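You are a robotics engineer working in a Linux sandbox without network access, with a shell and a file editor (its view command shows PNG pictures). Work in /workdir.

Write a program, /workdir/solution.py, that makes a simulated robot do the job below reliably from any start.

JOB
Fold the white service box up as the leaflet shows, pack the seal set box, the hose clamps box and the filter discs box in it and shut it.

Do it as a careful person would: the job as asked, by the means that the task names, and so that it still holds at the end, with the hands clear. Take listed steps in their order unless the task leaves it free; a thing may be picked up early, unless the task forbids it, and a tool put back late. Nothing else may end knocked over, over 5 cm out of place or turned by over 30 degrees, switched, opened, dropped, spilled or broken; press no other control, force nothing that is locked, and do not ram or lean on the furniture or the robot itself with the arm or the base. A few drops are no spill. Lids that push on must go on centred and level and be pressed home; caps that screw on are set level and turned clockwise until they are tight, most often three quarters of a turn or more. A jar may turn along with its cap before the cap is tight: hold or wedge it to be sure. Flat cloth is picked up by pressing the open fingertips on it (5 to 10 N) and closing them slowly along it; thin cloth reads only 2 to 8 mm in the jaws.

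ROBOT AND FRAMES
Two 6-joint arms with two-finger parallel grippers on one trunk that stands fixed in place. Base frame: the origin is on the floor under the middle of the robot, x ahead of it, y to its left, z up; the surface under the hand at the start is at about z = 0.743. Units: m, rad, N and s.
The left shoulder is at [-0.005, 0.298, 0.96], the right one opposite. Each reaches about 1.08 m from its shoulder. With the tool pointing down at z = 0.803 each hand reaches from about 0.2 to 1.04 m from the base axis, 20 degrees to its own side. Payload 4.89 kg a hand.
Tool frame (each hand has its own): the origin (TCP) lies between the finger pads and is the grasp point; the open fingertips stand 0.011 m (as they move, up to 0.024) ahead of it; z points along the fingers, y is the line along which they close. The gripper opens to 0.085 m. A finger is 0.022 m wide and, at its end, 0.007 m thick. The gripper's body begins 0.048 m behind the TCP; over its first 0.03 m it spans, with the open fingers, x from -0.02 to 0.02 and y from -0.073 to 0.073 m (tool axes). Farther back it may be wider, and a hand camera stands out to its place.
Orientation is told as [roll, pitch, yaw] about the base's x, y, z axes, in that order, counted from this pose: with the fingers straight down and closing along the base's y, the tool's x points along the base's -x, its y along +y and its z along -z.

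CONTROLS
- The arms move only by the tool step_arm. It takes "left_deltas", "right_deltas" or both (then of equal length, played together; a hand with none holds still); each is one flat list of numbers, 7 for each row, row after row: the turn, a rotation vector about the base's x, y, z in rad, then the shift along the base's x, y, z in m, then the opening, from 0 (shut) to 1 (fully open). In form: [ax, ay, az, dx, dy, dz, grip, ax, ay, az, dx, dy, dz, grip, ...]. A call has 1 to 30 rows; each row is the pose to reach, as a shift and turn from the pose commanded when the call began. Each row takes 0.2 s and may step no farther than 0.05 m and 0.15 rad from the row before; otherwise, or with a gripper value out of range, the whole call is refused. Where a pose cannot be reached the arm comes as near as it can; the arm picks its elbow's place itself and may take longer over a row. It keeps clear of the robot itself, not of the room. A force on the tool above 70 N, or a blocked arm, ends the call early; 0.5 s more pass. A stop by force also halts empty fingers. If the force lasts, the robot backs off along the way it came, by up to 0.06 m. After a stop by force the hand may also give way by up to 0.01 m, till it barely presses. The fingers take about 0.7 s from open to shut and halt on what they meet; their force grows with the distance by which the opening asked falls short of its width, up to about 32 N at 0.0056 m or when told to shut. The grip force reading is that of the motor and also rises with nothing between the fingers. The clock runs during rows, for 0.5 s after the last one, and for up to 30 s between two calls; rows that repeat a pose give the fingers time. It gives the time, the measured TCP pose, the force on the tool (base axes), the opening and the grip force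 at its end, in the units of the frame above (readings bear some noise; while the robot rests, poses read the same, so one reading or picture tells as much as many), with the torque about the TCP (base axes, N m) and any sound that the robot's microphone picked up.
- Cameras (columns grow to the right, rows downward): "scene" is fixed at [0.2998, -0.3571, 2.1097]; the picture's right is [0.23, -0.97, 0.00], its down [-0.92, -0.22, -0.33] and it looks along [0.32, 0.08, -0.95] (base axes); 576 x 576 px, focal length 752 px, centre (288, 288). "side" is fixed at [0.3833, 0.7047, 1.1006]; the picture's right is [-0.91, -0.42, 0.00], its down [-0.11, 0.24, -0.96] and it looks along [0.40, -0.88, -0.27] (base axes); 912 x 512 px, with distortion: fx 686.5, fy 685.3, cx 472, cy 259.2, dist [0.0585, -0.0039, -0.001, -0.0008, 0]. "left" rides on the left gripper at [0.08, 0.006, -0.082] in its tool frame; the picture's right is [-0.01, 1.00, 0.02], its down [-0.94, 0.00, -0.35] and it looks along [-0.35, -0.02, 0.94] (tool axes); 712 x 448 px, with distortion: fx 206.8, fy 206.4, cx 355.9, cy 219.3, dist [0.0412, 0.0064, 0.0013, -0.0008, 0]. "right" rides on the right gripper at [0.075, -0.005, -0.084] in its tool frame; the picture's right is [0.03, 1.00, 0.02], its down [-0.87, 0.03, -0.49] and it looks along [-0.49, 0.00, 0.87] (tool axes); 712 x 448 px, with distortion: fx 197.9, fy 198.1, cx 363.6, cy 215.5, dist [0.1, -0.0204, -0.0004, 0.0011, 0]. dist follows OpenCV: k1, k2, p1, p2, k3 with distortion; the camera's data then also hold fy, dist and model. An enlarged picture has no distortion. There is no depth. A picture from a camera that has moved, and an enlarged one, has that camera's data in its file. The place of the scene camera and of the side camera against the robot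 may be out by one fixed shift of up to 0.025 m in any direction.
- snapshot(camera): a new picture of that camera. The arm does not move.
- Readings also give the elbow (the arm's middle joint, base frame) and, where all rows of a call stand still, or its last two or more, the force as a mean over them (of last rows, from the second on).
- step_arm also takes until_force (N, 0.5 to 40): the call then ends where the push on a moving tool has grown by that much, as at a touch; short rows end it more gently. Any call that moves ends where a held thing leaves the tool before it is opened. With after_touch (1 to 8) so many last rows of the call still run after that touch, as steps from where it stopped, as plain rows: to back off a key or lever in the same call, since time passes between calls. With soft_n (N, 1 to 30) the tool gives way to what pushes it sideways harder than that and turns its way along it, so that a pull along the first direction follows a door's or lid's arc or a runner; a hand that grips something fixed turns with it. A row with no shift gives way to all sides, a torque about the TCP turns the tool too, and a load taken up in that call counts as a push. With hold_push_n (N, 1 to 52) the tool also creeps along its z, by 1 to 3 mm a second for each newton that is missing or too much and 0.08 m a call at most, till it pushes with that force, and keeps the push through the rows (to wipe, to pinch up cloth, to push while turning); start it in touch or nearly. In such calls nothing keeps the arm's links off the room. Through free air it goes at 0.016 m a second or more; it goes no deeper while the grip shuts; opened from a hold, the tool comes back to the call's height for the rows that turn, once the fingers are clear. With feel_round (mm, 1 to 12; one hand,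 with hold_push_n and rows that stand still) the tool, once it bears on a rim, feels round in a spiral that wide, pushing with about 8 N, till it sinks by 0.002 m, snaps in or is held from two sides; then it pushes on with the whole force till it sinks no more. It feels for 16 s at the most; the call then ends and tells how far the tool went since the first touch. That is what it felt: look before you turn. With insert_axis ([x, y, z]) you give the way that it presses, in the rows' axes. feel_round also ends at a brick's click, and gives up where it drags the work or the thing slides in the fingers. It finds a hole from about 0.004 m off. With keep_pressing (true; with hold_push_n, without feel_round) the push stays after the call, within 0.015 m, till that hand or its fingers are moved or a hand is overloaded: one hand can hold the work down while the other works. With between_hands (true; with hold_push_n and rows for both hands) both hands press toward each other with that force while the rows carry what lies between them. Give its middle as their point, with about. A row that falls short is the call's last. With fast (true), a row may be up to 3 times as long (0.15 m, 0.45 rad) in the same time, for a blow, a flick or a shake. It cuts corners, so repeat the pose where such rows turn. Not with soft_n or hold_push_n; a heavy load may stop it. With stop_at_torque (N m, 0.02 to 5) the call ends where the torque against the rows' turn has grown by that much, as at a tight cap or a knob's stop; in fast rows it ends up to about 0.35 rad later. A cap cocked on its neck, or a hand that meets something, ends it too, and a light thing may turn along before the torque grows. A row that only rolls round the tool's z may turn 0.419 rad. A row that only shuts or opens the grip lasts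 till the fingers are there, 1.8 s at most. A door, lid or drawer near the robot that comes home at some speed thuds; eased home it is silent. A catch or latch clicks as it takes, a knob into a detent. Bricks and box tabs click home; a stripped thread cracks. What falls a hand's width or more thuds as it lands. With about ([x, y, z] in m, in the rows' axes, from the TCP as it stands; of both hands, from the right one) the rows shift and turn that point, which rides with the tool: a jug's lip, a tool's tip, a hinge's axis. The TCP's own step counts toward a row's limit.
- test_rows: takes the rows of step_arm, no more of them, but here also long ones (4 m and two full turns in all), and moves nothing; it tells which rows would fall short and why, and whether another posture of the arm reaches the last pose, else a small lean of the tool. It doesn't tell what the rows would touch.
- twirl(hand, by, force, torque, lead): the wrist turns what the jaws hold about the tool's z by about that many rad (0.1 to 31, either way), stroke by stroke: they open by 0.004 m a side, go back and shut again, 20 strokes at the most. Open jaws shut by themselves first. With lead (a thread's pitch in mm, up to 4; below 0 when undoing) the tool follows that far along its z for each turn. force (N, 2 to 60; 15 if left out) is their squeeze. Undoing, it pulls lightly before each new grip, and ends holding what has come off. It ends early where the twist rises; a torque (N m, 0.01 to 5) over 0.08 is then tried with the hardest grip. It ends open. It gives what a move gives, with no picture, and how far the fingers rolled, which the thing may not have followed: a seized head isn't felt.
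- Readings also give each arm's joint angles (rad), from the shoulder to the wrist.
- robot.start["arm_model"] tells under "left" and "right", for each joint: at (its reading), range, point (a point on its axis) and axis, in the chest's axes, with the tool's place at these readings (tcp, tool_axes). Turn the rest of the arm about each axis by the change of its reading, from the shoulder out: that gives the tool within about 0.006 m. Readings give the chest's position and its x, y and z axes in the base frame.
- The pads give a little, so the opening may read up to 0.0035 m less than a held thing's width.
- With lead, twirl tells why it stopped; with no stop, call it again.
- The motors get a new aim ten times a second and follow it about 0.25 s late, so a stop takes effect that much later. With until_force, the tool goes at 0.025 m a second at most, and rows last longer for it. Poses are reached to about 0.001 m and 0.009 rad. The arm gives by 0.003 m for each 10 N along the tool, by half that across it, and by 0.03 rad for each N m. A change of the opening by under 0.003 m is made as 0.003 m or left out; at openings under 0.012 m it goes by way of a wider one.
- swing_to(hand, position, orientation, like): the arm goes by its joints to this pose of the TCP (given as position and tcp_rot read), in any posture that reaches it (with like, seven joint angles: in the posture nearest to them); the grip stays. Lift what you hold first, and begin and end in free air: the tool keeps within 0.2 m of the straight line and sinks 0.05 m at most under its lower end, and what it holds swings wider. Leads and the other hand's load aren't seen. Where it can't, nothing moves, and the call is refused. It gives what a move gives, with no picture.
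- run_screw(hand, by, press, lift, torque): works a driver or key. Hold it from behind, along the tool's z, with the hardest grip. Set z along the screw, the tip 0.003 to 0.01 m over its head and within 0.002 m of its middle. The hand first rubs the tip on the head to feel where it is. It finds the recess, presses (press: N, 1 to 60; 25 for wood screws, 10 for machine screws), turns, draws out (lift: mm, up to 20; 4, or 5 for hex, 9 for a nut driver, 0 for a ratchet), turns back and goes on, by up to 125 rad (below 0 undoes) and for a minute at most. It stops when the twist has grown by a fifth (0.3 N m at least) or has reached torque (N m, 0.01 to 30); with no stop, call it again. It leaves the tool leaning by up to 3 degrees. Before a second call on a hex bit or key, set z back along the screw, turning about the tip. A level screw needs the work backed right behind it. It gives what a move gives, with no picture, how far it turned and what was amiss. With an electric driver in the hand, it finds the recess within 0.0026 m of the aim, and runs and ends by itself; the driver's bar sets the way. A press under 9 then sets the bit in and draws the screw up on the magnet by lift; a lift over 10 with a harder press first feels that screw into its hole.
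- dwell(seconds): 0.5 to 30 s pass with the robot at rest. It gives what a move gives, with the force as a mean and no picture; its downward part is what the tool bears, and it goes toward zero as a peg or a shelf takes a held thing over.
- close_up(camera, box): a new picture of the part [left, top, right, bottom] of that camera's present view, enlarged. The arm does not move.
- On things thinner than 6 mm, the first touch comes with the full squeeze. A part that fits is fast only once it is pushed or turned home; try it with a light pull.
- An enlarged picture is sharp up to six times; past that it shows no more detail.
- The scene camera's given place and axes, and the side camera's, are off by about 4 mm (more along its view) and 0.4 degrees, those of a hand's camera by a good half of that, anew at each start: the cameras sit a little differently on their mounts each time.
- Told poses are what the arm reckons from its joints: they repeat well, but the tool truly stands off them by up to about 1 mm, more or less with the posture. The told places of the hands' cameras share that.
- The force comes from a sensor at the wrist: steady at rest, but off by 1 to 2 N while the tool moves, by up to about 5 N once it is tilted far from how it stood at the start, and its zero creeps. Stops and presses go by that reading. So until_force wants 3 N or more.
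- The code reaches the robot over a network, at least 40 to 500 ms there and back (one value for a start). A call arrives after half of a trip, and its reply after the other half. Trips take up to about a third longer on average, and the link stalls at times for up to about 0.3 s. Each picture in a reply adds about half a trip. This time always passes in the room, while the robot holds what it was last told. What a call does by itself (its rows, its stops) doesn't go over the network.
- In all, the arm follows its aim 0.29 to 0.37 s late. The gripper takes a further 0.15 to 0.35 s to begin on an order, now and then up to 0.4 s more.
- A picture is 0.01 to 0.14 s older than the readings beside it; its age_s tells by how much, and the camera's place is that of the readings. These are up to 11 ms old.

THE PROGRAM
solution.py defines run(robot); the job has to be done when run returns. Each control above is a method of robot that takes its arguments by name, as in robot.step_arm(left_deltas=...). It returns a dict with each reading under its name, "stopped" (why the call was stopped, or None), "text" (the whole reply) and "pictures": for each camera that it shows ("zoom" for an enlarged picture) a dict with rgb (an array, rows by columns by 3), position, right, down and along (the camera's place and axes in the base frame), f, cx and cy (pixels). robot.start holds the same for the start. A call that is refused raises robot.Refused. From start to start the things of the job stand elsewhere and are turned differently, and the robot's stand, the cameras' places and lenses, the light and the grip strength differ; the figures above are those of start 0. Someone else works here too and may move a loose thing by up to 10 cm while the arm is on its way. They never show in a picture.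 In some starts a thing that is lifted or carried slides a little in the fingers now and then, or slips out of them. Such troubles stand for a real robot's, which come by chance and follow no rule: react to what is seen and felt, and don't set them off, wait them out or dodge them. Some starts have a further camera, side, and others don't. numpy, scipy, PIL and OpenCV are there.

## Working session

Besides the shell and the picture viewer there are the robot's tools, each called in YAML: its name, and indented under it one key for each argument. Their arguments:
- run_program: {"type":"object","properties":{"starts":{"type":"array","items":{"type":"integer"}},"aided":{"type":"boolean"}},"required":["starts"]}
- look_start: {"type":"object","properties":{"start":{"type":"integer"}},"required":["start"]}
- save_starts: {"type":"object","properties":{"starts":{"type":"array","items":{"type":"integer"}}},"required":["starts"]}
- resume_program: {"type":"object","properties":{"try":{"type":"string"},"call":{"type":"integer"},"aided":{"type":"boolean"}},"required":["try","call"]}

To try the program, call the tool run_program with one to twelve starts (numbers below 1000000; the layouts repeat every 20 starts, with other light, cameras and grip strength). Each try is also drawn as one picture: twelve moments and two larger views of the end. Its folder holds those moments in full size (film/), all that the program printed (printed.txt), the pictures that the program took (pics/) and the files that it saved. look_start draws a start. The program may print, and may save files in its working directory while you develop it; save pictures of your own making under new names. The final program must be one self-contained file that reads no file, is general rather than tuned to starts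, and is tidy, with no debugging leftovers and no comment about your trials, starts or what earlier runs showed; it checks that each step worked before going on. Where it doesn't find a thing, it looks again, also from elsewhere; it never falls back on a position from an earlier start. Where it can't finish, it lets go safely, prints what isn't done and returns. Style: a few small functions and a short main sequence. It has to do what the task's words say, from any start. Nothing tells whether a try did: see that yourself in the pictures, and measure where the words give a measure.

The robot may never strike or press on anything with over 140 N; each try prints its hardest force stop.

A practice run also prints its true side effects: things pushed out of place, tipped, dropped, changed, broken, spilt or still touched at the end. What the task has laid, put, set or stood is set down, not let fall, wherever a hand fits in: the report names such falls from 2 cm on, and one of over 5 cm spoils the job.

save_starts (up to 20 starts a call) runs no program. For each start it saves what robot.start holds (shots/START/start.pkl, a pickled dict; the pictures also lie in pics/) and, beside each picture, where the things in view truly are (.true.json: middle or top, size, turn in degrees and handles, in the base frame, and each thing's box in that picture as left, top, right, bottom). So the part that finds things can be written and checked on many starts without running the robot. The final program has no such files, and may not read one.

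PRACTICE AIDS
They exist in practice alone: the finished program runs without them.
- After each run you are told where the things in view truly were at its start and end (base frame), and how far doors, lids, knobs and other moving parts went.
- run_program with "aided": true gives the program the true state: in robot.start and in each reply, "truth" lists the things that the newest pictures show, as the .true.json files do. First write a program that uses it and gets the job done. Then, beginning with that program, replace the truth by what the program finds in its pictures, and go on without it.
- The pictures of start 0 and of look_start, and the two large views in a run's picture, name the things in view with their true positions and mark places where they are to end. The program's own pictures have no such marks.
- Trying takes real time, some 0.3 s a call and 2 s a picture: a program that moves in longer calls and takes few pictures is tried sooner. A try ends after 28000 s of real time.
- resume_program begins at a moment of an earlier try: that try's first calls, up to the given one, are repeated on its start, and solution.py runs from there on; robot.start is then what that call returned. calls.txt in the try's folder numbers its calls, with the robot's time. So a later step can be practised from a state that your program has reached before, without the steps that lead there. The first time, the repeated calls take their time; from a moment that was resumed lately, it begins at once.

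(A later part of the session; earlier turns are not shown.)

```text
truly, at the end (base frame, m): white service box middle [0.611, 0.025, 0.732], turned -5.0 degrees; seal set box middle [0.558, 0.031, 0.743], turned -95.0 degrees; white service box inside top [0.611, 0.027, 0.734], turned -5.0 degrees; hose clamps box middle [0.643, 0.058, 0.742], turned 175.0 degrees; filter discs box middle [0.634, -0.001, 0.742], turned 85.0 degrees; white service box lid middle [0.612, 0.032, 0.794], turned to 93.9 degrees (shut 90.0, open 0.0); white service box back wall middle [0.618, 0.102, 0.765], turned to 88.2 degrees (shut 90.0, open 0.0); white service box left back ear middle [0.556, 0.103, 0.765], turned to 90.3 degrees (shut 90.0, open 0.0); white service box right back ear middle [0.68, 0.092, 0.765], turned to 90.2 degrees (shut 90.0, open 0.0); white service box left lid wing middle [0.527, 0.037, 0.77], turned to 94.6 degrees (shut 90.0, open 0.0); white service box right lid wing middle [0.696, 0.022, 0.77], turned to 94.2 degrees (shut 90.0, open 0.0); white service box wall top middle [0.605, -0.048, 0.797], turned to 89.2 degrees (shut 90.0, open 0.0); white service box left side middle [0.52, 0.033, 0.765], turned to 90.0 degrees (shut 90.0, open 0.0); white service box right side middle [0.702, 0.017, 0.765], turned to 89.7 degrees (shut 90.0, open 0.0); white service box lid flap middle [0.605, -0.04, 0.764], turned to 86.0 degrees (shut 90.0, open 0.0); white service box inner wall middle [0.605, -0.044, 0.765], turned to 90.2 degrees (shut 90.0, open 0.0)
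truly, parts that move: white service box left back ear turns from 90 (shut) to 0 (open) degrees: 0 at the start, -43.4 to 157.7 on the way, 90.3 at the end; white service box left side turns from 90 (shut) to 0 (open) degrees: -0 at the start, -0 to 150.9 on the way, 90 at the end; white service box left lid wing turns from 90 (shut) to 0 (open) degrees: 0 at the start, 0 to 161 on the way, 94.6 at the end; white service box back wall turns from 90 (shut) to 0 (open) degrees: -0 at the start, -0 to 90.4 on the way, 88.2 at the end; white service box left front ear turns from 90 (shut) to 0 (open) degrees: -0 at the start, -43.4 to 158.4 on the way, 89.6 at the end; white service box lid turns from 90 (shut) to 0 (open) degrees: -0 at the start, -0 to 93.9 on the way, 93.9 at the end; white service box front wall turns from 90 (shut) to 0 (open) degrees: -0 at the start, -0 to 90.4 on the way, 89.6 at the end; white service box inner wall turns from 90 (shut) to 0 (open) degrees: -0 at the start, -0 to 109.7 on the way, 90.2 at the end
The box is folded, packed and shut.

start 103: the program ran to its end; ended at 1128 s after 430 calls; force stops 0; side effects: none; picture: runs/084_start103/film.png
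truly, at the start (base frame, m): white service box middle [0.646, 0.102, 0.734], turned 6.0 degrees; seal set box middle [0.606, -0.337, 0.741], turned 49.0 degrees; white service box inside top [0.645, 0.104, 0.735], turned 6.0 degrees; hose clamps box middle [0.832, -0.131, 0.741], turned -121.0 degrees; filter discs box middle [0.743, -0.172, 0.741], turned 56.0 degrees; white service box back wall middle [0.634, 0.21, 0.734], turned to -0.0 degrees (shut 90.0, open 0.0); white service box lid middle [0.623, 0.314, 0.734], turned to -0.0 degrees (shut 90.0, open 0.0); white service box left back ear middle [0.512, 0.191, 0.734], turned to 0.0 degrees (shut 90.0, open 0.0); white service box left lid wing middle [0.512, 0.306, 0.734], turned to 0.0 degrees (shut 90.0, open 0.0); white service box left side middle [0.522, 0.089, 0.734], turned to -0.0 degrees (shut 90.0, open 0.0); white service box right lid wing middle [0.734, 0.329, 0.734], turned to 0.0 degrees (shut 90.0, open 0.0); white service box right back ear middle [0.758, 0.217, 0.734], turned to 0.0 degrees (shut 90.0, open 0.0); white service box lid flap middle [0.613, 0.413, 0.734], turned to -0.0 degrees (shut 90.0, open 0.0); white service box right side middle [0.769, 0.115, 0.734], turned to -0.0 degrees (shut 90.0, open 0.0); white service box front wall middle [0.657, -0.007, 0.734], turned to -0.0 degrees (shut 90.0, open 0.0); white service box left front ear middle [0.533, -0.013, 0.734], turned to -0.0 degrees (shut 90.0, open 0.0)
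truly, at the end (base frame, m): white service box middle [0.648, 0.074, 0.734], turned 0.0 degrees; seal set box middle [0.599, 0.075, 0.744], turned -89.0 degrees; white service box inside top [0.648, 0.076, 0.735], turned 0.0 degrees; hose clamps box middle [0.674, 0.111, 0.744], turned 1.0 degrees; filter discs box middle [0.672, 0.049, 0.744], turned -90.0 degrees; white service box lid middle [0.648, 0.081, 0.796], turned to 94.0 degrees (shut 90.0, open 0.0); white service box back wall middle [0.648, 0.152, 0.766], turned to 88.3 degrees (shut 90.0, open 0.0); white service box left back ear middle [0.585, 0.147, 0.766], turned to 90.7 degrees (shut 90.0, open 0.0); white service box right back ear middle [0.71, 0.147, 0.766], turned to 90.5 degrees (shut 90.0, open 0.0); white service box left lid wing middle [0.563, 0.078, 0.771], turned to 94.8 degrees (shut 90.0, open 0.0); white service box right lid wing middle [0.733, 0.079, 0.771], turned to 94.7 degrees (shut 90.0, open 0.0); white service box wall top middle [0.648, 0.001, 0.799], turned to 89.1 degrees (shut 90.0, open 0.0); white service box left side middle [0.556, 0.074, 0.766], turned to 89.7 degrees (shut 90.0, open 0.0); white service box right side middle [0.739, 0.074, 0.766], turned to 89.7 degrees (shut 90.0, open 0.0); white service box lid flap middle [0.648, 0.009, 0.765], turned to 85.9 degrees (shut 90.0, open 0.0); white service box inner wall middle [0.648, 0.004, 0.767], turned to 90.3 degrees (shut 90.0, open 0.0)
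truly, parts that move: white service box back wall turns from 90 (shut) to 0 (open) degrees: -0 at the start, -0 to 90.4 on the way, 88.3 at the end; white service box lid turns from 90 (shut) to 0 (open) degrees: -0 at the start, -0 to 94 on the way, 94 at the end; white service box left back ear turns from 90 (shut) to 0 (open) degrees: 0 at the start, -39.8 to 160.5 on the way, 90.7 at the end; white service box left lid wing turns from 90 (shut) to 0 (open) degrees: 0 at the start, 0 to 161.3 on the way, 94.8 at the end; white service box left side turns from 90 (shut) to 0 (open) degrees: -0 at the start, -0 to 150 on the way, 89.7 at the end; white service box right lid wing turns from 90 (shut) to 0 (open) degrees: 0 at the start, 0 to 161.2 on the way, 94.7 at the end; white service box right back ear turns from 90 (shut) to 0 (open) degrees: 0 at the start, -31.6 to 160 on the way, 90.5 at the end; white service box lid flap turns from 90 (shut) to 0 (open) degrees: -0 at the start, -0 to 109.9 on the way, 85.9 at the end
The box is folded, packed and shut.

start 104: the program ran to its end; ended at 1203 s after 490 calls; force stops 0; side effects: none; picture: runs/084_start104/film.png
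truly, at the start (base frame, m): white service box middle [0.518, 0.146, 0.75], turned 33.0 degrees; seal set box middle [0.624, -0.171, 0.757], turned -28.0 degrees; white service box inside top [0.517, 0.147, 0.751], turned 33.0 degrees; hose clamps box middle [0.773, -0.23, 0.758], turned 124.0 degrees; filter discs box middle [0.624, -0.262, 0.757], turned -9.0 degrees; white service box right side middle [0.622, 0.213, 0.75], turned to -0.0 degrees (shut 90.0, open 0.0); white service box right back ear middle [0.566, 0.299, 0.75], turned to 0.0 degrees (shut 90.0, open 0.0); white service box back wall middle [0.459, 0.237, 0.75], turned to -0.0 degrees (shut 90.0, open 0.0); white service box right front ear middle [0.678, 0.127, 0.75], turned to -0.0 degrees (shut 90.0, open 0.0); white service box front wall middle [0.578, 0.054, 0.75], turned to -0.0 degrees (shut 90.0, open 0.0); white service box wall top middle [0.597, 0.024, 0.75], turned to -0.0 degrees (shut 90.0, open 0.0); white service box right lid wing middle [0.494, 0.388, 0.75], turned to 0.0 degrees (shut 90.0, open 0.0); white service box left side middle [0.414, 0.078, 0.75], turned to -0.0 degrees (shut 90.0, open 0.0); white service box lid middle [0.402, 0.324, 0.75], turned to -0.0 degrees (shut 90.0, open 0.0); white service box inner wall middle [0.617, -0.006, 0.75], turned to -0.0 degrees (shut 90.0, open 0.0); white service box left back ear middle [0.358, 0.164, 0.75], turned to 0.0 degrees (shut 90.0, open 0.0)
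truly, at the end (base frame, m): white service box middle [0.573, 0.143, 0.75], turned 13.0 degrees; seal set box middle [0.524, 0.135, 0.76], turned 104.0 degrees; white service box inside top [0.573, 0.145, 0.751], turned 13.0 degrees; hose clamps box middle [0.592, 0.188, 0.761], turned -167.0 degrees; filter discs box middle [0.603, 0.127, 0.76], turned -167.0 degrees; white service box lid middle [0.571, 0.15, 0.812], turned to 93.5 degrees (shut 90.0, open 0.0); white service box back wall middle [0.556, 0.219, 0.782], turned to 88.2 degrees (shut 90.0, open 0.0); white service box left back ear middle [0.496, 0.201, 0.782], turned to 90.1 degrees (shut 90.0, open 0.0); white service box right back ear middle [0.617, 0.229, 0.782], turned to 90.1 degrees (shut 90.0, open 0.0); white service box wall top middle [0.589, 0.072, 0.815], turned to 88.1 degrees (shut 90.0, open 0.0); white service box left lid wing middle [0.489, 0.128, 0.788], turned to 94.2 degrees (shut 90.0, open 0.0); white service box right lid wing middle [0.655, 0.167, 0.788], turned to 93.9 degrees (shut 90.0, open 0.0); white service box left side middle [0.484, 0.123, 0.782], turned to 89.6 degrees (shut 90.0, open 0.0); white service box right side middle [0.662, 0.164, 0.782], turned to 89.6 degrees (shut 90.0, open 0.0); white service box front wall middle [0.59, 0.069, 0.782], turned to 89.6 degrees (shut 90.0, open 0.0); white service box lid flap middle [0.588, 0.08, 0.782], turned to 86.4 degrees (shut 90.0, open 0.0)
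truly, parts that move: white service box right side turns from 90 (shut) to 0 (open) degrees: -0 at the start, -0 to 148.1 on the way, 89.6 at the end; white service box right back ear turns from 90 (shut) to 0 (open) degrees: 0 at the start, -31.8 to 160 on the way, 90.1 at the end; white service box back wall turns from 90 (shut) to 0 (open) degrees: -0 at the start, -0 to 90.4 on the way, 88.2 at the end; white service box right front ear turns from 90 (shut) to 0 (open) degrees: -0 at the start, -31.8 to 159.8 on the way, 89.6 at the end; white service box front wall turns from 90 (shut) to 0 (open) degrees: -0 at the start, -0 to 90.5 on the way, 89.6 at the end; white service box wall top turns from 90 (shut) to 0 (open) degrees: -0 at the start, -0 to 97.9 on the way, 88.1 at the end; white service box right lid wing turns from 90 (shut) to 0 (open) degrees: 0 at the start, 0 to 159.9 on the way, 93.9 at the end; white service box left side turns from 90 (shut) to 0 (open) degrees: -0 at the start, -0 to 150.9 on the way, 89.6 at the end
The box is folded, packed and shut.

start 105: the program ran to its end; ended at 1260 s after 500 calls; force stops 0; side effects: none; picture: runs/084_start105/film.png
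truly, at the start (base frame, m): white service box middle [0.629, 0.098, 0.744], turned -21.0 degrees; seal set box middle [0.573, -0.334, 0.751], turned -20.0 degrees; white service box inside top [0.63, 0.1, 0.746], turned -21.0 degrees; hose clamps box middle [0.643, -0.252, 0.752], turned 22.0 degrees; filter discs box middle [0.511, -0.171, 0.752], turned -162.0 degrees; white service box left side middle [0.513, 0.143, 0.744], turned to -0.0 degrees (shut 90.0, open 0.0); white service box left back ear middle [0.55, 0.239, 0.744], turned to 0.0 degrees (shut 90.0, open 0.0); white service box back wall middle [0.668, 0.201, 0.744], turned to -0.0 degrees (shut 90.0, open 0.0); white service box left front ear middle [0.477, 0.047, 0.744], turned to -0.0 degrees (shut 90.0, open 0.0); white service box left lid wing middle [0.602, 0.341, 0.744], turned to 0.0 degrees (shut 90.0, open 0.0); white service box front wall middle [0.59, -0.004, 0.744], turned to -0.0 degrees (shut 90.0, open 0.0); white service box lid middle [0.705, 0.298, 0.744], turned to -0.0 degrees (shut 90.0, open 0.0); white service box inner wall middle [0.565, -0.07, 0.744], turned to -0.0 degrees (shut 90.0, open 0.0); white service box wall top middle [0.577, -0.037, 0.744], turned to -0.0 degrees (shut 90.0, open 0.0); white service box right side middle [0.745, 0.054, 0.744], turned to -0.0 degrees (shut 90.0, open 0.0); white service box right back ear middle [0.781, 0.15, 0.744], turned to 0.0 degrees (shut 90.0, open 0.0)
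truly, at the end (base frame, m): white service box middle [0.555, 0.15, 0.744], turned 0.0 degrees; seal set box middle [0.505, 0.153, 0.754], turned 90.0 degrees; white service box inside top [0.555, 0.152, 0.746], turned 0.0 degrees; hose clamps box middle [0.582, 0.184, 0.755], turned -2.0 degrees; filter discs box middle [0.578, 0.123, 0.755], turned -1.0 degrees; white service box lid middle [0.555, 0.157, 0.807], turned to 93.2 degrees (shut 90.0, open 0.0); white service box back wall middle [0.556, 0.228, 0.777], turned to 88.2 degrees (shut 90.0, open 0.0); white service box left back ear middle [0.493, 0.224, 0.777], turned to 90.1 degrees (shut 90.0, open 0.0); white service box right back ear middle [0.618, 0.222, 0.777], turned to 90.7 degrees (shut 90.0, open 0.0); white service box wall top middle [0.554, 0.076, 0.809], turned to 88.4 degrees (shut 90.0, open 0.0); white service box left lid wing middle [0.47, 0.155, 0.783], turned to 94.8 degrees (shut 90.0, open 0.0); white service box right lid wing middle [0.64, 0.153, 0.783], turned to 94.3 degrees (shut 90.0, open 0.0); white service box left side middle [0.463, 0.151, 0.777], turned to 89.5 degrees (shut 90.0, open 0.0); white service box right side middle [0.647, 0.149, 0.777], turned to 89.6 degrees (shut 90.0, open 0.0); white service box lid flap middle [0.555, 0.085, 0.778], turned to 86.7 degrees (shut 90.0, open 0.0); white service box front wall middle [0.554, 0.073, 0.777], turned to 89.6 degrees (shut 90.0, open 0.0)
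truly, parts that move: white service box left side turns from 90 (shut) to 0 (open) degrees: -0 at the start, -0 to 149 on the way, 89.5 at the end; white service box left back ear turns from 90 (shut) to 0 (open) degrees: 0 at the start, -35.7 to 159.7 on the way, 90.1 at the end; white service box back wall turns from 90 (shut) to 0 (open) degrees: -0 at the start, -0 to 90.5 on the way, 88.2 at the end; white service box left front ear turns from 90 (shut) to 0 (open) degrees: -0 at the start, -35.8 to 161.1 on the way, 89.6 at the end; white service box left lid wing turns from 90 (shut) to 0 (open) degrees: 0 at the start, 0 to 161.5 on the way, 94.8 at the end; white service box front wall turns from 90 (shut) to 0 (open) degrees: -0 at the start, -0 to 90.5 on the way, 89.6 at the end; white service box lid turns from 90 (shut) to 0 (open) degrees: -0 at the start, -0.6 to 93.2 on the way, 93.2 at the end; white service box inner wall turns from 90 (shut) to 0 (open) degrees: -0 at the start, -0 to 109.2 on the way, 91 at the end
The box is folded, packed and shut.

start 106: the program ran to its end; ended at 1259 s after 479 calls; force stops 0; side effects: none; picture: runs/084_start106/film.png
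truly, at the start (base frame, m): white service box middle [0.66, -0.043, 0.734], turned 7.0 degrees; seal set box middle [0.753, -0.327, 0.741], turned 141.0 degrees; white service box inside top [0.66, -0.042, 0.735], turned 7.0 degrees; hose clamps box middle [0.726, -0.457, 0.741], turned -166.0 degrees; filter discs box middle [0.648, -0.353, 0.742], turned -34.0 degrees; white service box left back ear middle [0.524, 0.043, 0.734], turned to 0.0 degrees (shut 90.0, open 0.0); white service box left side middle [0.537, -0.059, 0.734], turned to -0.0 degrees (shut 90.0, open 0.0); white service box back wall middle [0.646, 0.065, 0.734], turned to -0.0 degrees (shut 90.0, open 0.0); white service box left lid wing middle [0.522, 0.158, 0.734], turned to 0.0 degrees (shut 90.0, open 0.0); white service box lid middle [0.633, 0.168, 0.734], turned to 0.0 degrees (shut 90.0, open 0.0); white service box left front ear middle [0.55, -0.161, 0.734], turned to -0.0 degrees (shut 90.0, open 0.0); white service box front wall middle [0.674, -0.152, 0.734], turned to -0.0 degrees (shut 90.0, open 0.0); white service box right back ear middle [0.77, 0.074, 0.734], turned to 0.0 degrees (shut 90.0, open 0.0); white service box right side middle [0.783, -0.028, 0.734], turned to -0.0 degrees (shut 90.0, open 0.0); white service box wall top middle [0.678, -0.187, 0.734], turned to -0.0 degrees (shut 90.0, open 0.0); white service box right lid wing middle [0.743, 0.186, 0.734], turned to 0.0 degrees (shut 90.0, open 0.0)
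truly, at the end (base frame, m): white service box middle [0.61, 0.036, 0.734], turned -4.0 degrees; seal set box middle [0.564, 0.038, 0.744], turned 86.0 degrees; white service box inside top [0.61, 0.037, 0.735], turned -4.0 degrees; hose clamps box middle [0.641, 0.066, 0.744], turned 177.0 degrees; filter discs box middle [0.635, 0.007, 0.745], turned 176.0 degrees; white service box lid middle [0.611, 0.043, 0.796], turned to 93.8 degrees (shut 90.0, open 0.0); white service box back wall middle [0.616, 0.113, 0.766], turned to 88.3 degrees (shut 90.0, open 0.0); white service box right back ear middle [0.677, 0.104, 0.766], turned to 89.8 degrees (shut 90.0, open 0.0); white service box left back ear middle [0.553, 0.113, 0.766], turned to 91.0 degrees (shut 90.0, open 0.0); white service box right lid wing middle [0.695, 0.034, 0.771], turned to 94.3 degrees (shut 90.0, open 0.0); white service box left lid wing middle [0.526, 0.046, 0.771], turned to 94.5 degrees (shut 90.0, open 0.0); white service box wall top middle [0.605, -0.038, 0.799], turned to 88.8 degrees (shut 90.0, open 0.0); white service box right side middle [0.702, 0.029, 0.766], turned to 89.6 degrees (shut 90.0, open 0.0); white service box left side middle [0.519, 0.042, 0.766], turned to 89.9 degrees (shut 90.0, open 0.0); white service box lid flap middle [0.605, -0.029, 0.766], turned to 86.1 degrees (shut 90.0, open 0.0); white service box inner wall middle [0.605, -0.034, 0.767], turned to 90.5 degrees (shut 90.0, open 0.0)
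truly, parts that move: white service box left back ear turns from 90 (shut) to 0 (open) degrees: 0 at the start, -46.2 to 160 on the way, 91 at the end; white service box left side turns from 90 (shut) to 0 (open) degrees: -0 at the start, -0 to 151.6 on the way, 89.9 at the end; white service box back wall turns from 90 (shut) to 0 (open) degrees: -0 at the start, -0 to 90.5 on the way, 88.3 at the end; white service box left lid wing turns from 90 (shut) to 0 (open) degrees: 0 at the start, 0 to 160.9 on the way, 94.5 at the end; white service box lid turns from 90 (shut) to 0 (open) degrees: 0 at the start, 0 to 93.8 on the way, 93.8 at the end; white service box left front ear turns from 90 (shut) to 0 (open) degrees: -0 at the start, -46.3 to 160 on the way, 89.6 at the end; white service box front wall turns from 90 (shut) to 0 (open) degrees: -0 at the start, -0 to 90.5 on the way, 89.6 at the end; white service box right back ear turns from 90 (shut) to 0 (open) degrees: 0 at the start, -29.9 to 160.8 on the way, 89.8 at the end
The box is folded, packed and shut.

start 107: the program ran to its end; ended at 1269 s after 431 calls; force stops 0; side effects: none; picture: runs/084_start107/film.png
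truly, at the start (base frame, m): white service box middle [0.696, -0.045, 0.741], turned 52.0 degrees; seal set box middle [0.823, -0.39, 0.749], turned -166.0 degrees; white service box inside top [0.694, -0.044, 0.743], turned 52.0 degrees; hose clamps box middle [0.966, -0.161, 0.749], turned 172.0 degrees; filter discs box middle [0.743, -0.281, 0.749], turned -25.0 degrees; white service box lid middle [0.528, 0.087, 0.741], turned to -0.0 degrees (shut 90.0, open 0.0); white service box back wall middle [0.61, 0.023, 0.741], turned to -0.0 degrees (shut 90.0, open 0.0); white service box right lid wing middle [0.595, 0.177, 0.741], turned to 0.0 degrees (shut 90.0, open 0.0); white service box left lid wing middle [0.457, 0.002, 0.741], turned to 0.0 degrees (shut 90.0, open 0.0); white service box lid flap middle [0.451, 0.149, 0.741], turned to -0.0 degrees (shut 90.0, open 0.0); white service box right back ear middle [0.692, 0.116, 0.741], turned to 0.0 degrees (shut 90.0, open 0.0); white service box left back ear middle [0.538, -0.079, 0.741], turned to 0.0 degrees (shut 90.0, open 0.0); white service box right side middle [0.773, 0.052, 0.741], turned to -0.0 degrees (shut 90.0, open 0.0); white service box left side middle [0.619, -0.143, 0.741], turned to -0.0 degrees (shut 90.0, open 0.0); white service box left front ear middle [0.699, -0.206, 0.741], turned to -0.0 degrees (shut 90.0, open 0.0); white service box front wall middle [0.782, -0.113, 0.741], turned to -0.0 degrees (shut 90.0, open 0.0)
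truly, at the end (base frame, m): white service box middle [0.62, -0.043, 0.741], turned 37.0 degrees; seal set box middle [0.58, -0.07, 0.752], turned -53.0 degrees; white service box inside top [0.619, -0.042, 0.743], turned 37.0 degrees; hose clamps box middle [0.621, 0.001, 0.752], turned 36.0 degrees; filter discs box middle [0.656, -0.047, 0.752], turned 126.0 degrees; white service box lid middle [0.616, -0.037, 0.804], turned to 93.9 degrees (shut 90.0, open 0.0); white service box back wall middle [0.574, 0.019, 0.774], turned to 88.3 degrees (shut 90.0, open 0.0); white service box left back ear middle [0.528, -0.022, 0.774], turned to 91.4 degrees (shut 90.0, open 0.0); white service box right back ear middle [0.626, 0.052, 0.774], turned to 91.4 degrees (shut 90.0, open 0.0); white service box left lid wing middle [0.55, -0.09, 0.779], turned to 96.1 degrees (shut 90.0, open 0.0); white service box right lid wing middle [0.685, 0.011, 0.779], turned to 96.2 degrees (shut 90.0, open 0.0); white service box wall top middle [0.665, -0.102, 0.807], turned to 90.4 degrees (shut 90.0, open 0.0); white service box left side middle [0.547, -0.098, 0.774], turned to 90.4 degrees (shut 90.0, open 0.0); white service box right side middle [0.694, 0.012, 0.774], turned to 90.2 degrees (shut 90.0, open 0.0); white service box lid flap middle [0.66, -0.095, 0.773], turned to 86.0 degrees (shut 90.0, open 0.0); white service box inner wall middle [0.662, -0.099, 0.774], turned to 89.0 degrees (shut 90.0, open 0.0)
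truly, parts that move: white service box lid turns from 90 (shut) to 0 (open) degrees: -0 at the start, -0 to 93.9 on the way, 93.9 at the end; white service box back wall turns from 90 (shut) to 0 (open) degrees: -0 at the start, -0 to 90.4 on the way, 88.3 at the end; white service box right lid wing turns from 90 (shut) to 0 (open) degrees: 0 at the start, 0 to 163.1 on the way, 96.2 at the end; white service box left lid wing turns from 90 (shut) to 0 (open) degrees: 0 at the start, 0 to 162.9 on the way, 96.1 at the end; white service box lid flap turns from 90 (shut) to 0 (open) degrees: -0 at the start, -0 to 109.7 on the way, 86 at the end; white service box right back ear turns from 90 (shut) to 0 (open) degrees: 0 at the start, -41.8 to 159.2 on the way, 91.4 at the end; white service box left back ear turns from 90 (shut) to 0 (open) degrees: 0 at the start, -44.9 to 160.3 on the way, 91.4 at the end; white service box right side turns from 90 (shut) to 0 (open) degrees: -0 at the start, -0 to 150.5 on the way, 90.2 at the end
The box is folded, packed and shut.

start 108: the program ran to its end; ended at 1233 s after 474 calls; force stops 0; side effects: none; picture: runs/084_start108/film.png
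truly, at the start (base frame, m): white service box middle [0.539, 0.133, 0.749], turned -5.0 degrees; seal set box middle [0.786, -0.253, 0.756], turned -58.0 degrees; white service box inside top [0.539, 0.135, 0.75], turned -5.0 degrees; hose clamps box middle [0.549, -0.241, 0.756], turned -34.0 degrees; filter discs box middle [0.758, -0.083, 0.756], turned 95.0 degrees; white service box right lid wing middle [0.67, 0.339, 0.749], turned to 0.0 degrees (shut 90.0, open 0.0); white service box lid middle [0.558, 0.346, 0.749], turned to -0.0 degrees (shut 90.0, open 0.0); white service box back wall middle [0.549, 0.242, 0.749], turned to -0.0 degrees (shut 90.0, open 0.0); white service box right back ear middle [0.672, 0.224, 0.749], turned to 0.0 degrees (shut 90.0, open 0.0); white service box lid flap middle [0.567, 0.445, 0.749], turned to -0.0 degrees (shut 90.0, open 0.0); white service box left lid wing middle [0.448, 0.359, 0.749], turned to 0.0 degrees (shut 90.0, open 0.0); white service box right side middle [0.663, 0.122, 0.749], turned to -0.0 degrees (shut 90.0, open 0.0); white service box left back ear middle [0.425, 0.247, 0.749], turned to 0.0 degrees (shut 90.0, open 0.0); leaflet middle [0.838, 0.509, 0.88], turned -65.0 degrees; white service box inner wall middle [0.523, -0.046, 0.749], turned to -0.0 degrees (shut 90.0, open 0.0); white service box left side middle [0.415, 0.145, 0.749], turned to -0.0 degrees (shut 90.0, open 0.0)
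truly, at the end (base frame, m): white service box middle [0.572, 0.143, 0.749], turned 10.0 degrees; seal set box middle [0.527, 0.135, 0.759], turned 101.0 degrees; white service box inside top [0.572, 0.144, 0.75], turned 10.0 degrees; hose clamps box middle [0.596, 0.172, 0.759], turned 10.0 degrees; filter discs box middle [0.603, 0.121, 0.759], turned -79.0 degrees; white service box lid middle [0.571, 0.15, 0.811], turned to 94.1 degrees (shut 90.0, open 0.0); white service box back wall middle [0.558, 0.219, 0.781], turned to 88.3 degrees (shut 90.0, open 0.0); white service box left back ear middle [0.498, 0.203, 0.781], turned to 91.3 degrees (shut 90.0, open 0.0); white service box right back ear middle [0.62, 0.226, 0.781], turned to 90.3 degrees (shut 90.0, open 0.0); white service box left lid wing middle [0.488, 0.132, 0.786], turned to 94.3 degrees (shut 90.0, open 0.0); white service box right lid wing middle [0.655, 0.162, 0.786], turned to 94.2 degrees (shut 90.0, open 0.0); white service box wall top middle [0.586, 0.07, 0.814], turned to 89.3 degrees (shut 90.0, open 0.0); white service box left side middle [0.482, 0.126, 0.781], turned to 89.7 degrees (shut 90.0, open 0.0); white service box right side middle [0.663, 0.159, 0.781], turned to 89.6 degrees (shut 90.0, open 0.0); white service box lid flap middle [0.584, 0.079, 0.78], turned to 85.8 degrees (shut 90.0, open 0.0); white service box inner wall middle [0.585, 0.074, 0.782], turned to 90.0 degrees (shut 90.0, open 0.0)
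truly, parts that move: white service box right lid wing turns from 90 (shut) to 0 (open) degrees: 0 at the start, 0 to 160.4 on the way, 94.2 at the end; white service box lid turns from 90 (shut) to 0 (open) degrees: -0 at the start, -0 to 94.1 on the way, 94.1 at the end; white service box back wall turns from 90 (shut) to 0 (open) degrees: -0 at the start, -0 to 90.5 on the way, 88.3 at the end; white service box right back ear turns from 90 (shut) to 0 (open) degrees: 0 at the start, -36.5 to 159.7 on the way, 90.3 at the end; white service box lid flap turns from 90 (shut) to 0 (open) degrees: -0 at the start, -0 to 108.2 on the way, 85.8 at the end; white service box left lid wing turns from 90 (shut) to 0 (open) degrees: 0 at the start, 0 to 160.6 on the way, 94.3 at the end; white service box right side turns from 90 (shut) to 0 (open) degrees: -0 at the start, -0 to 149.2 on the way, 89.6 at the end; white service box left back ear turns from 90 (shut) to 0 (open) degrees: 0 at the start, -48.5 to 161.1 on the way, 91.3 at the end
The box is folded, packed and shut.

start 109: the program ran to its end; ended at 1265 s after 486 calls; force stops 0; side effects: none; picture: runs/084_start109/film.png
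truly, at the start (base frame, m): white service box middle [0.594, -0.075, 0.737], turned 18.0 degrees; seal set box middle [0.674, -0.408, 0.743], turned 143.0 degrees; white service box inside top [0.594, -0.073, 0.738], turned 18.0 degrees; hose clamps box middle [0.573, -0.41, 0.745], turned 176.0 degrees; filter discs box middle [0.475, -0.319, 0.744], turned 139.0 degrees; white service box back wall middle [0.561, 0.029, 0.737], turned to -0.0 degrees (shut 90.0, open 0.0); white service box left side middle [0.476, -0.113, 0.737], turned to 0.0 degrees (shut 90.0, open 0.0); white service box left back ear middle [0.445, -0.015, 0.737], turned to 0.0 degrees (shut 90.0, open 0.0); white service box front wall middle [0.628, -0.179, 0.737], turned to -0.0 degrees (shut 90.0, open 0.0); white service box left front ear middle [0.508, -0.211, 0.737], turned to -0.0 degrees (shut 90.0, open 0.0); white service box right side middle [0.712, -0.037, 0.737], turned to -0.0 degrees (shut 90.0, open 0.0); white service box wall top middle [0.639, -0.213, 0.737], turned to -0.0 degrees (shut 90.0, open 0.0); white service box right back ear middle [0.681, 0.061, 0.737], turned to 0.0 degrees (shut 90.0, open 0.0); white service box lid middle [0.529, 0.128, 0.737], turned to -0.0 degrees (shut 90.0, open 0.0); white service box right front ear middle [0.744, -0.134, 0.737], turned to -0.0 degrees (shut 90.0, open 0.0); white service box inner wall middle [0.65, -0.247, 0.737], turned to -0.0 degrees (shut 90.0, open 0.0)
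truly, at the end (base frame, m): white service box middle [0.571, 0.061, 0.737], turned -14.0 degrees; seal set box middle [0.521, 0.077, 0.746], turned -104.0 degrees; white service box inside top [0.572, 0.062, 0.738], turned -14.0 degrees; hose clamps box middle [0.608, 0.088, 0.748], turned 166.0 degrees; filter discs box middle [0.589, 0.032, 0.747], turned -104.0 degrees; white service box lid middle [0.573, 0.067, 0.8], turned to 93.3 degrees (shut 90.0, open 0.0); white service box back wall middle [0.59, 0.136, 0.769], turned to 88.2 degrees (shut 90.0, open 0.0); white service box right back ear middle [0.649, 0.116, 0.769], turned to 90.8 degrees (shut 90.0, open 0.0); white service box left back ear middle [0.528, 0.146, 0.769], turned to 90.7 degrees (shut 90.0, open 0.0); white service box right lid wing middle [0.655, 0.044, 0.775], turned to 94.4 degrees (shut 90.0, open 0.0); white service box left lid wing middle [0.49, 0.085, 0.775], turned to 94.8 degrees (shut 90.0, open 0.0); white service box wall top middle [0.553, -0.011, 0.802], turned to 89.1 degrees (shut 90.0, open 0.0); white service box right side middle [0.66, 0.038, 0.769], turned to 89.7 degrees (shut 90.0, open 0.0); white service box left side middle [0.482, 0.083, 0.769], turned to 89.6 degrees (shut 90.0, open 0.0); white service box lid flap middle [0.555, -0.003, 0.77], turned to 86.6 degrees (shut 90.0, open 0.0); white service box inner wall middle [0.554, -0.007, 0.77], turned to 90.3 degrees (shut 90.0, open 0.0)
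truly, parts that move: white service box back wall turns from 90 (shut) to 0 (open) degrees: -0 at the start, -0 to 90.5 on the way, 88.2 at the end; white service box left side turns from 90 (shut) to 0 (open) degrees: 0 at the start, 0 to 148.9 on the way, 89.6 at the end; white service box left back ear turns from 90 (shut) to 0 (open) degrees: 0 at the start, -35.3 to 158.8 on the way, 90.7 at the end; white service box front wall turns from 90 (shut) to 0 (open) degrees: -0 at the start, -0 to 90.4 on the way, 89.6 at the end; white service box left front ear turns from 90 (shut) to 0 (open) degrees: -0 at the start, -35.4 to 161.2 on the way, 89.6 at the end; white service box right side turns from 90 (shut) to 0 (open) degrees: -0 at the start, -0 to 150 on the way, 89.7 at the end; white service box wall top turns from 90 (shut) to 0 (open) degrees: -0 at the start, -0 to 96.9 on the way, 89.1 at the end; white service box right back ear turns from 90 (shut) to 0 (open) degrees: 0 at the start, -39.7 to 162 on the way, 90.8 at the end
The box is folded, packed and shut.
```

```bash
cd /workdir && cp solution.py keep/final_084.py; for d in runs/084_*; do echo "== $d: $(cat $d/printed.txt | cut -c1-200)"; done
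```

```text
== runs/084_start100: The box is folded, packed and shut.
== runs/084_start101: The box is folded, packed and shut.
== runs/084_start102: The box is folded, packed and shut.
== runs/084_start103: The box is folded, packed and shut.
== runs/084_start104: The box is folded, packed and shut.
== runs/084_start105: The box is folded, packed and shut.
== runs/084_start106: The box is folded, packed and shut.
== runs/084_start107: The box is folded, packed and shut.
== runs/084_start108: The box is folded, packed and shut.
== runs/084_start109: The box is folded, packed and shut.
```

```bash
cd /workdir; ls runs/084_start100; cat runs/084_start100/printed.txt | head -50; cat src/40_fold.py
```

```text
calls.txt
film
film.png
pics
printed.txt
solution.py
The box is folded, packed and shut.


class Crease:
    """A level crease, and the card that lies outward of it."""

    def __init__(self, hinge, outward, length):
        self.hinge, self.outward, self.length = np.array(hinge, float), outward, length

    def point(self, degrees, radius, below=1.5):
        """A point on the card's underside when it is folded by so much."""
        return self.hinge + leaning(self.outward, 90 - degrees) * radius + leaning(self.outward, 180 - degrees) * below


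FRONT = Crease([0, -76.5, 1.5], -Y, 133.5)
WALL_TOP = Crease([0, -76.5, 66.7], -Y, 68.3)
INNER = Crease([0, -69.7, 66.7], -Y, 61.5)
BACK = Crease([0, 76.5, 1.5], Y, 264.5)
FLOOR = Crease([0, 76.5, 1.5], -Y, 153)
LID = Crease([0, 76.5, 66.5], Y, 142.5)
FLAP = Crease([0, 284, 1.5], Y, 57)


class Edge:
    """Parted fingers that walk a flat panel's edge off the table.

    The first finger raises it a little by friction; the second, whose tip then lies below it, takes it over.
    """

    def __init__(self, rig, box, hand, crease, camera):
        self.rig, self.box, self.hand, self.crease, self.camera = rig, box, hand, crease, camera
        travel(rig, box, hand, self.stride(-6, -8))
        self.free = rig.force(hand)
        self.depth = self.feel_table()
        self.bite = self.feel_edge()
        print('   push', round(1.5 - self.depth, 1), round(self.bite, 1), self.felt())  #dbg
        gait = (1, 1), (1, 1), (0, 1), (-1, 1), (-1, 1), (-1, 0), (0, 0)
        rig.move(hand, *[self.stride(self.bite, self.depth - 3.3, *step) for step in gait], step=0.8)
        rep(rig, 'walked', self.box)  #dbg

    def felt(self):
        return (self.rig.force(self.hand) - self.free) @ self.box.axes

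    def feel_table(self):
        """Sets the fingertips down lightly, and tells how far under the card's middle they are told for that."""
        for depth in (3.5, 5.5):
            self.rig.move(self.hand, self.stride(-6, depth), step=3)
            if self.felt()[2] > 3:
                break
        return depth - max(0, self.felt()[2] - 3) / 3

    def feel_edge(self):
        """Presses a finger against the edge, and tells how far into the card it is told for that."""
        bite = 1.5
        self.rig.move(self.hand, self.stride(-6, self.depth), self.stride(bite, self.depth), step=1.5)
        for _ in range(4):
            missing = 8 - self.felt() @ (self.crease.outward - 0.3 * Z)
            if missing < 1.5:
                break
            bite += min(2.5, missing / 3)
            self.rig.move(self.hand, self.stride(bite, self.depth))
        return bite

    def finger(self, point, lean=0, twist=np.eye(3)):
        """The pose with the shut fingertips' inward edge at the point and the hand leaning to its own side."""
        tilt = turn(np.cross(Z, self.box.side_of(self.hand)), lean) @ twist
        return self.box.pose(point + tilt @ self.crease.outward * HALF_FINGER, tilt @ Z, tilt @ self.camera)

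    def stride(self, bite, depth, ahead=1, raised=0):
        """The pose with the first (1) or the second (-1) of the parted fingers ahead, and the first raised or not."""
        point = self.crease.point(0, self.crease.length - bite + abs(ahead), depth)
        return self.finger(point, 0, turn(Z, 4 * ahead) @ turn(self.crease.outward, 11 * raised)).opened(PARTED)

    def arc(self, degrees, lean=0):
        bite = np.interp(degrees, [0, 30, 80], [self.bite, self.bite + 2.5, 13])
        depth = np.interp(degrees, [30, 80], [self.depth, 1.5])
        return self.finger(self.crease.point(degrees, self.crease.length - bite, depth), lean)

    def loosen(self, degrees, lean=0):
        """Bends the panel so far that its edge stays off the table, and shuts the fingers clear of it."""
        rig, hand, crease = self.rig, self.hand, self.crease
        beyond = lambda angle, lean: self.finger(crease.point(angle, crease.length + 7), lean)
        angles = *np.linspace(np.degrees(3.3 / crease.length), degrees, 18), *np.linspace(degrees, degrees / 3, 8)
        rig.move(hand, *[pose.opened(PARTED) for pose in (*map(self.arc, angles), beyond(degrees / 4, 0))], step=5)
        rep(rig, 'first', self.box)  #dbg
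        rig.move(hand, rig.told[hand].jaws(0))
        rig.move(hand, beyond(2, lean), self.arc(0.5, lean), step=2)


def fold_over(rig, box, hand, crease, angle, lean, camera):
    """Lifts a flat panel and bends it past its place, to which it springs back."""
    edge = Edge(rig, box, hand, crease, camera)
    edge.loosen(26, lean)
    rig.move(hand, *[edge.arc(a, lean) for a in np.linspace(4, angle, 30)])
    rep(rig, 'end', box)  #dbg
    rig.wait(5)
    rig.move(hand, *[edge.arc(a, lean) for a in np.linspace(angle, 55, 10)])


def fold_side(rig, box, side):
    hold_floor(rig, box, box.lid_hand, -side * 22, 35, 35)
    fold_over(rig, box, box.front_hand, Crease([side * 91.5, -15, 1.5], X * side, 64.5), 155, 20, -X)
    inspect(rig, box, box.front_hand, 0, {('side', side): 88, ('ear', side, 1): -22, ('ear', side, -1): -22})
    return box.folds['side', side] > 78


def fold_ear(rig, box, side, end):
    """Sweeps an ear round into the tray, low down, so that it springs back to stand square."""
    hand, angle = box.lid_hand if end > 0 else box.front_hand, 166 if box.folds['ear', side, end] > 60 else 161
    hold_floor(rig, box, other(hand), *((0, -10, 25) if end > 0 else (0, 35, 35)))
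    hinge = np.array([side * 91.5, end * 73.5, 13])
    behind = lambda degrees: X * side * cos(degrees) + Y * end * sin(degrees)

    def at(degrees, camera, off=1.5):
        facing = behind(np.clip(degrees, 30, 140))
        tip = hinge + behind(degrees + 90) * 46 + behind(degrees) * off + leaning(facing, 105) * HALF_FINGER
        return box.pose(tip, leaning(facing, 15), facing * camera)

    sweep = np.linspace(-35, angle, 28)
    camera = 1 if all(abs(roll(hand, at(a, 1))) < MOST_ROLL for a in sweep) else -1
    travel(rig, box, hand, at(-35, camera, 8), 100)
    rig.move(hand, *[at(a, camera) for a in sweep])
    rep(rig, 'end %d' % camera, box)  #dbg
    rig.wait(4)
    rig.move(hand, *[at(a, camera) for a in np.linspace(angle, 65, 10)])
    if end > 0:
        square_up(rig, box, hand, side)
    inspect(rig, box, hand, end * 30, {('side', side): 85 + 4 * end, ('ear', side, end): 93})
    return box.folds['ear', side, end] > 87


def square_up(rig, box, hand, side):
    """Nudges a side wall upright."""
    own = box.side_of(hand)
    at = lambda x: box.pose(X * side * (x + HALF_FINGER) + own * 20 + Z * 45, leaning(own, 20))
    travel(rig, box, hand, at(118), 100)
    rig.move(hand, at(91.5), at(91.5), at(91.5), at(105), step=8)


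def raise_front(rig, box):
    """Stands the front wall up by the inner wall's edge, or by its own top if that is bent, and creases it there."""
    hand = box.front_hand
    hold_floor(rig, box, box.lid_hand, 0, 30, 25)
    edge = Edge(rig, box, hand, FRONT, -Y)
    edge.loosen(32)
    radii, leans = (133.5 - edge.bite, 131.5 - edge.bite, 128 - edge.bite, 88), (0, 30, 15)
    if sum(box.folds.get(name, 0) for name in ('front', 'top', 'inner')) > 35:
        radii, leans = (59, 58, 52, 52), (30, 30, 15)
    at = lambda a: edge.finger(FRONT.point(a, np.interp(a, [0, 15, 45, 75], radii)), np.interp(a, [5, 65, 90], leans))
    rig.move(hand, *map(at, np.linspace(2, 91, 40)))
    rep(rig, 'up', box)  #dbg
    rig.move(hand, *[edge.finger(WALL_TOP.point(a, 23), np.interp(a, [90, 160, 190], [15, 0, -10]))
                     for a in np.linspace(95, 188, 14)])
    rep(rig, 'top', box)  #dbg
    rig.wait(4)
    rig.move(hand, edge.finger([0, -75, 100]), edge.finger([0, -160, 100], 10), step=8)
    inspect(rig, box, hand, -40, {'front': 51, 'top': 45, 'inner': 4})
    return box.folds['front'] > 40 and box.folds['top'] + box.folds['inner'] > 35


def straddle(box, outer, inner):
    """The pose with one fingertip at each of these points, across the front wall."""
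    across = inner - outer
    return box.pose((outer + inner) / 2, np.cross(X, across), -X, np.linalg.norm(across))


def roll_over(rig, box):
    """Rolls the inner wall over the ears between the fingers, and presses its tabs into their slots."""
    hand, level, outer = box.front_hand, INNER.point(180, 56), np.array([0, -78.5, 14])
    hold_floor(rig, box, box.lid_hand, 0, 30, 25)
    way = []
    for back in np.linspace(80, 0, 24):
        tip = FRONT.hinge + turn(X, back) @ (INNER.point(180, 56 + back / 6) - FRONT.hinge)
        way.append(straddle(box, tip - turn(X, -back / 5) @ (level - outer), tip))
    travel(rig, box, hand, way[0], 160)
    rig.move(hand, *way, step=8)
    rep(rig, 'level', box)  #dbg
    rig.move(hand, *[straddle(box, outer, INNER.point(a, 56)) for a in np.linspace(183, 250, 23)])
    rep(rig, '250', box)  #dbg
    pinch = lambda gap, lift: straddle(box, outer + Z * lift, outer + Z * lift + Y * gap)
    rig.move(hand, pinch(28, 0), pinch(15, 6.5), pinch(10, 5), step=0.8)
    rep(rig, '10', box)  #dbg
    rig.move(hand, rig.told[hand].jaws(0))
    for _ in range(5):
        if rig.measured(hand).gap > 11:
            rig.wait(4)
    closed = rig.measured(hand).gap < 11
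    rep(rig, 'shut %s' % rig.measured(hand).gap, box)  #dbg
    rig.move(hand, pinch(10, 1).jaws(0), step=1.5)
    rig.move(hand, rig.told[hand].jaws(50))
    bear_on(rig, box, hand, box.pose([0, -72, 68], Z, -Y), 28, 100)
    rep(rig, 'pressed', box)  #dbg
    inspect(rig, box, hand, -40, {'front': 90, 'top': 90, 'inner': 90})
    if box.folds['front'] < 80 or not closed:
        return False
    locked = 'front', 'top', 'inner', ('side', 1), ('side', -1), ('ear', 1, -1), ('ear', -1, -1)
    box.folds.update(dict.fromkeys(locked, 90))
    return True


def raise_back(rig, box):
    """Stands the back wall up by the flap's far edge, and lets it spring back."""
    hand = box.lid_hand
    hold(rig, box, box.front_hand, box.pose([0, 0, 3], leaning(-Y, 10)), 150)
    edge = Edge(rig, box, hand, BACK, Y)

    def at(degrees):
        radius = BACK.length - np.interp(degrees, [4, 14, 30], [edge.bite, edge.bite + 3.5, edge.bite + 13])
        lean = np.interp(degrees, [5, 22, 60, 100], [0, 35, 35, 20])
        return edge.finger(BACK.point(degrees, radius, edge.depth), lean).opened(PARTED)

    rig.move(hand, *map(at, range(1, 31)))
    rep(rig, 'b30', box)  #dbg
    rig.move(hand, *map(at, np.linspace(33, 100, 24)))
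    rep(rig, 'up', box)  #dbg
    rig.move(hand, *map(at, np.linspace(100, 25, 24)), edge.finger(BACK.point(22, 285), 20).opened(PARTED))
    inspect(rig, box, hand, 120, {'back': 27})
    return box.folds['back'] > 14


def on_lid(box, degrees):
    return on_card(box, box.front_hand, BACK.point(degrees, 105, -1.5), 30, -1)


def lay_lid_down(rig, box):
    """Pins the lid to the table, which tips the tray up."""
    stand_by(rig, box, box.lid_hand)
    travel(rig, box, box.front_hand, on_lid(box, 65), 200)
    rig.move(box.front_hand, *[on_lid(box, a) for a in np.linspace(65, 6, 20)])
    bear_on(rig, box, box.front_hand, on_lid(box, 0), 32, 0)
    box.folds['floor'] = max(box.folds['back'], box.folds.get('floor', 0))
    inspect(rig, box, box.lid_hand, 230, {'back': 0})
    return box.folds['back'] < 8


def fold_wing(rig, box, side):
    hold(rig, box, box.front_hand, on_lid(box, 0), 230)
    fold_over(rig, box, box.lid_hand, Crease([side * 87.5, 232, 1.5], X * side, 55.5), 161, 25, -X)
    inspect(rig, box, box.lid_hand, 230, {('wing', side): 95})
    return box.folds['wing', side] > 86


def fold_flap(rig, box):
    """Creases the flap short of square, so that it will spring against the front wall and keep the lid shut."""
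    hold(rig, box, box.front_hand, on_lid(box, 0), 230)
    fold_over(rig, box, box.lid_hand, FLAP, 108, 0, Y)
    inspect(rig, box, box.lid_hand, 230, {'flap': 62})
    return box.folds['flap'] > 48


def set_tray_down(rig, box):
    on_floor = lambda degrees: box.pose(FLOOR.point(degrees, 45, -3), leaning(Y, 10), Y)
    stand_by(rig, box, box.lid_hand)
    if rig.force(box.front_hand)[2] > 10:
        rig.move(box.front_hand, *[on_lid(box, a) for a in np.linspace(0, 50, 12)])
    travel(rig, box, box.front_hand, on_floor(60), 110)
    rig.move(box.front_hand, *map(on_floor, np.linspace(60, 0, 20)))
    stand_by(rig, box, box.front_hand)
    inspect(rig, box, box.lid_hand, 100, {'floor': 0, 'back': 26, 'lid': 5, ('wing', 1): 94, ('wing', -1): 94})
    return box.folds['floor'] < 8
```

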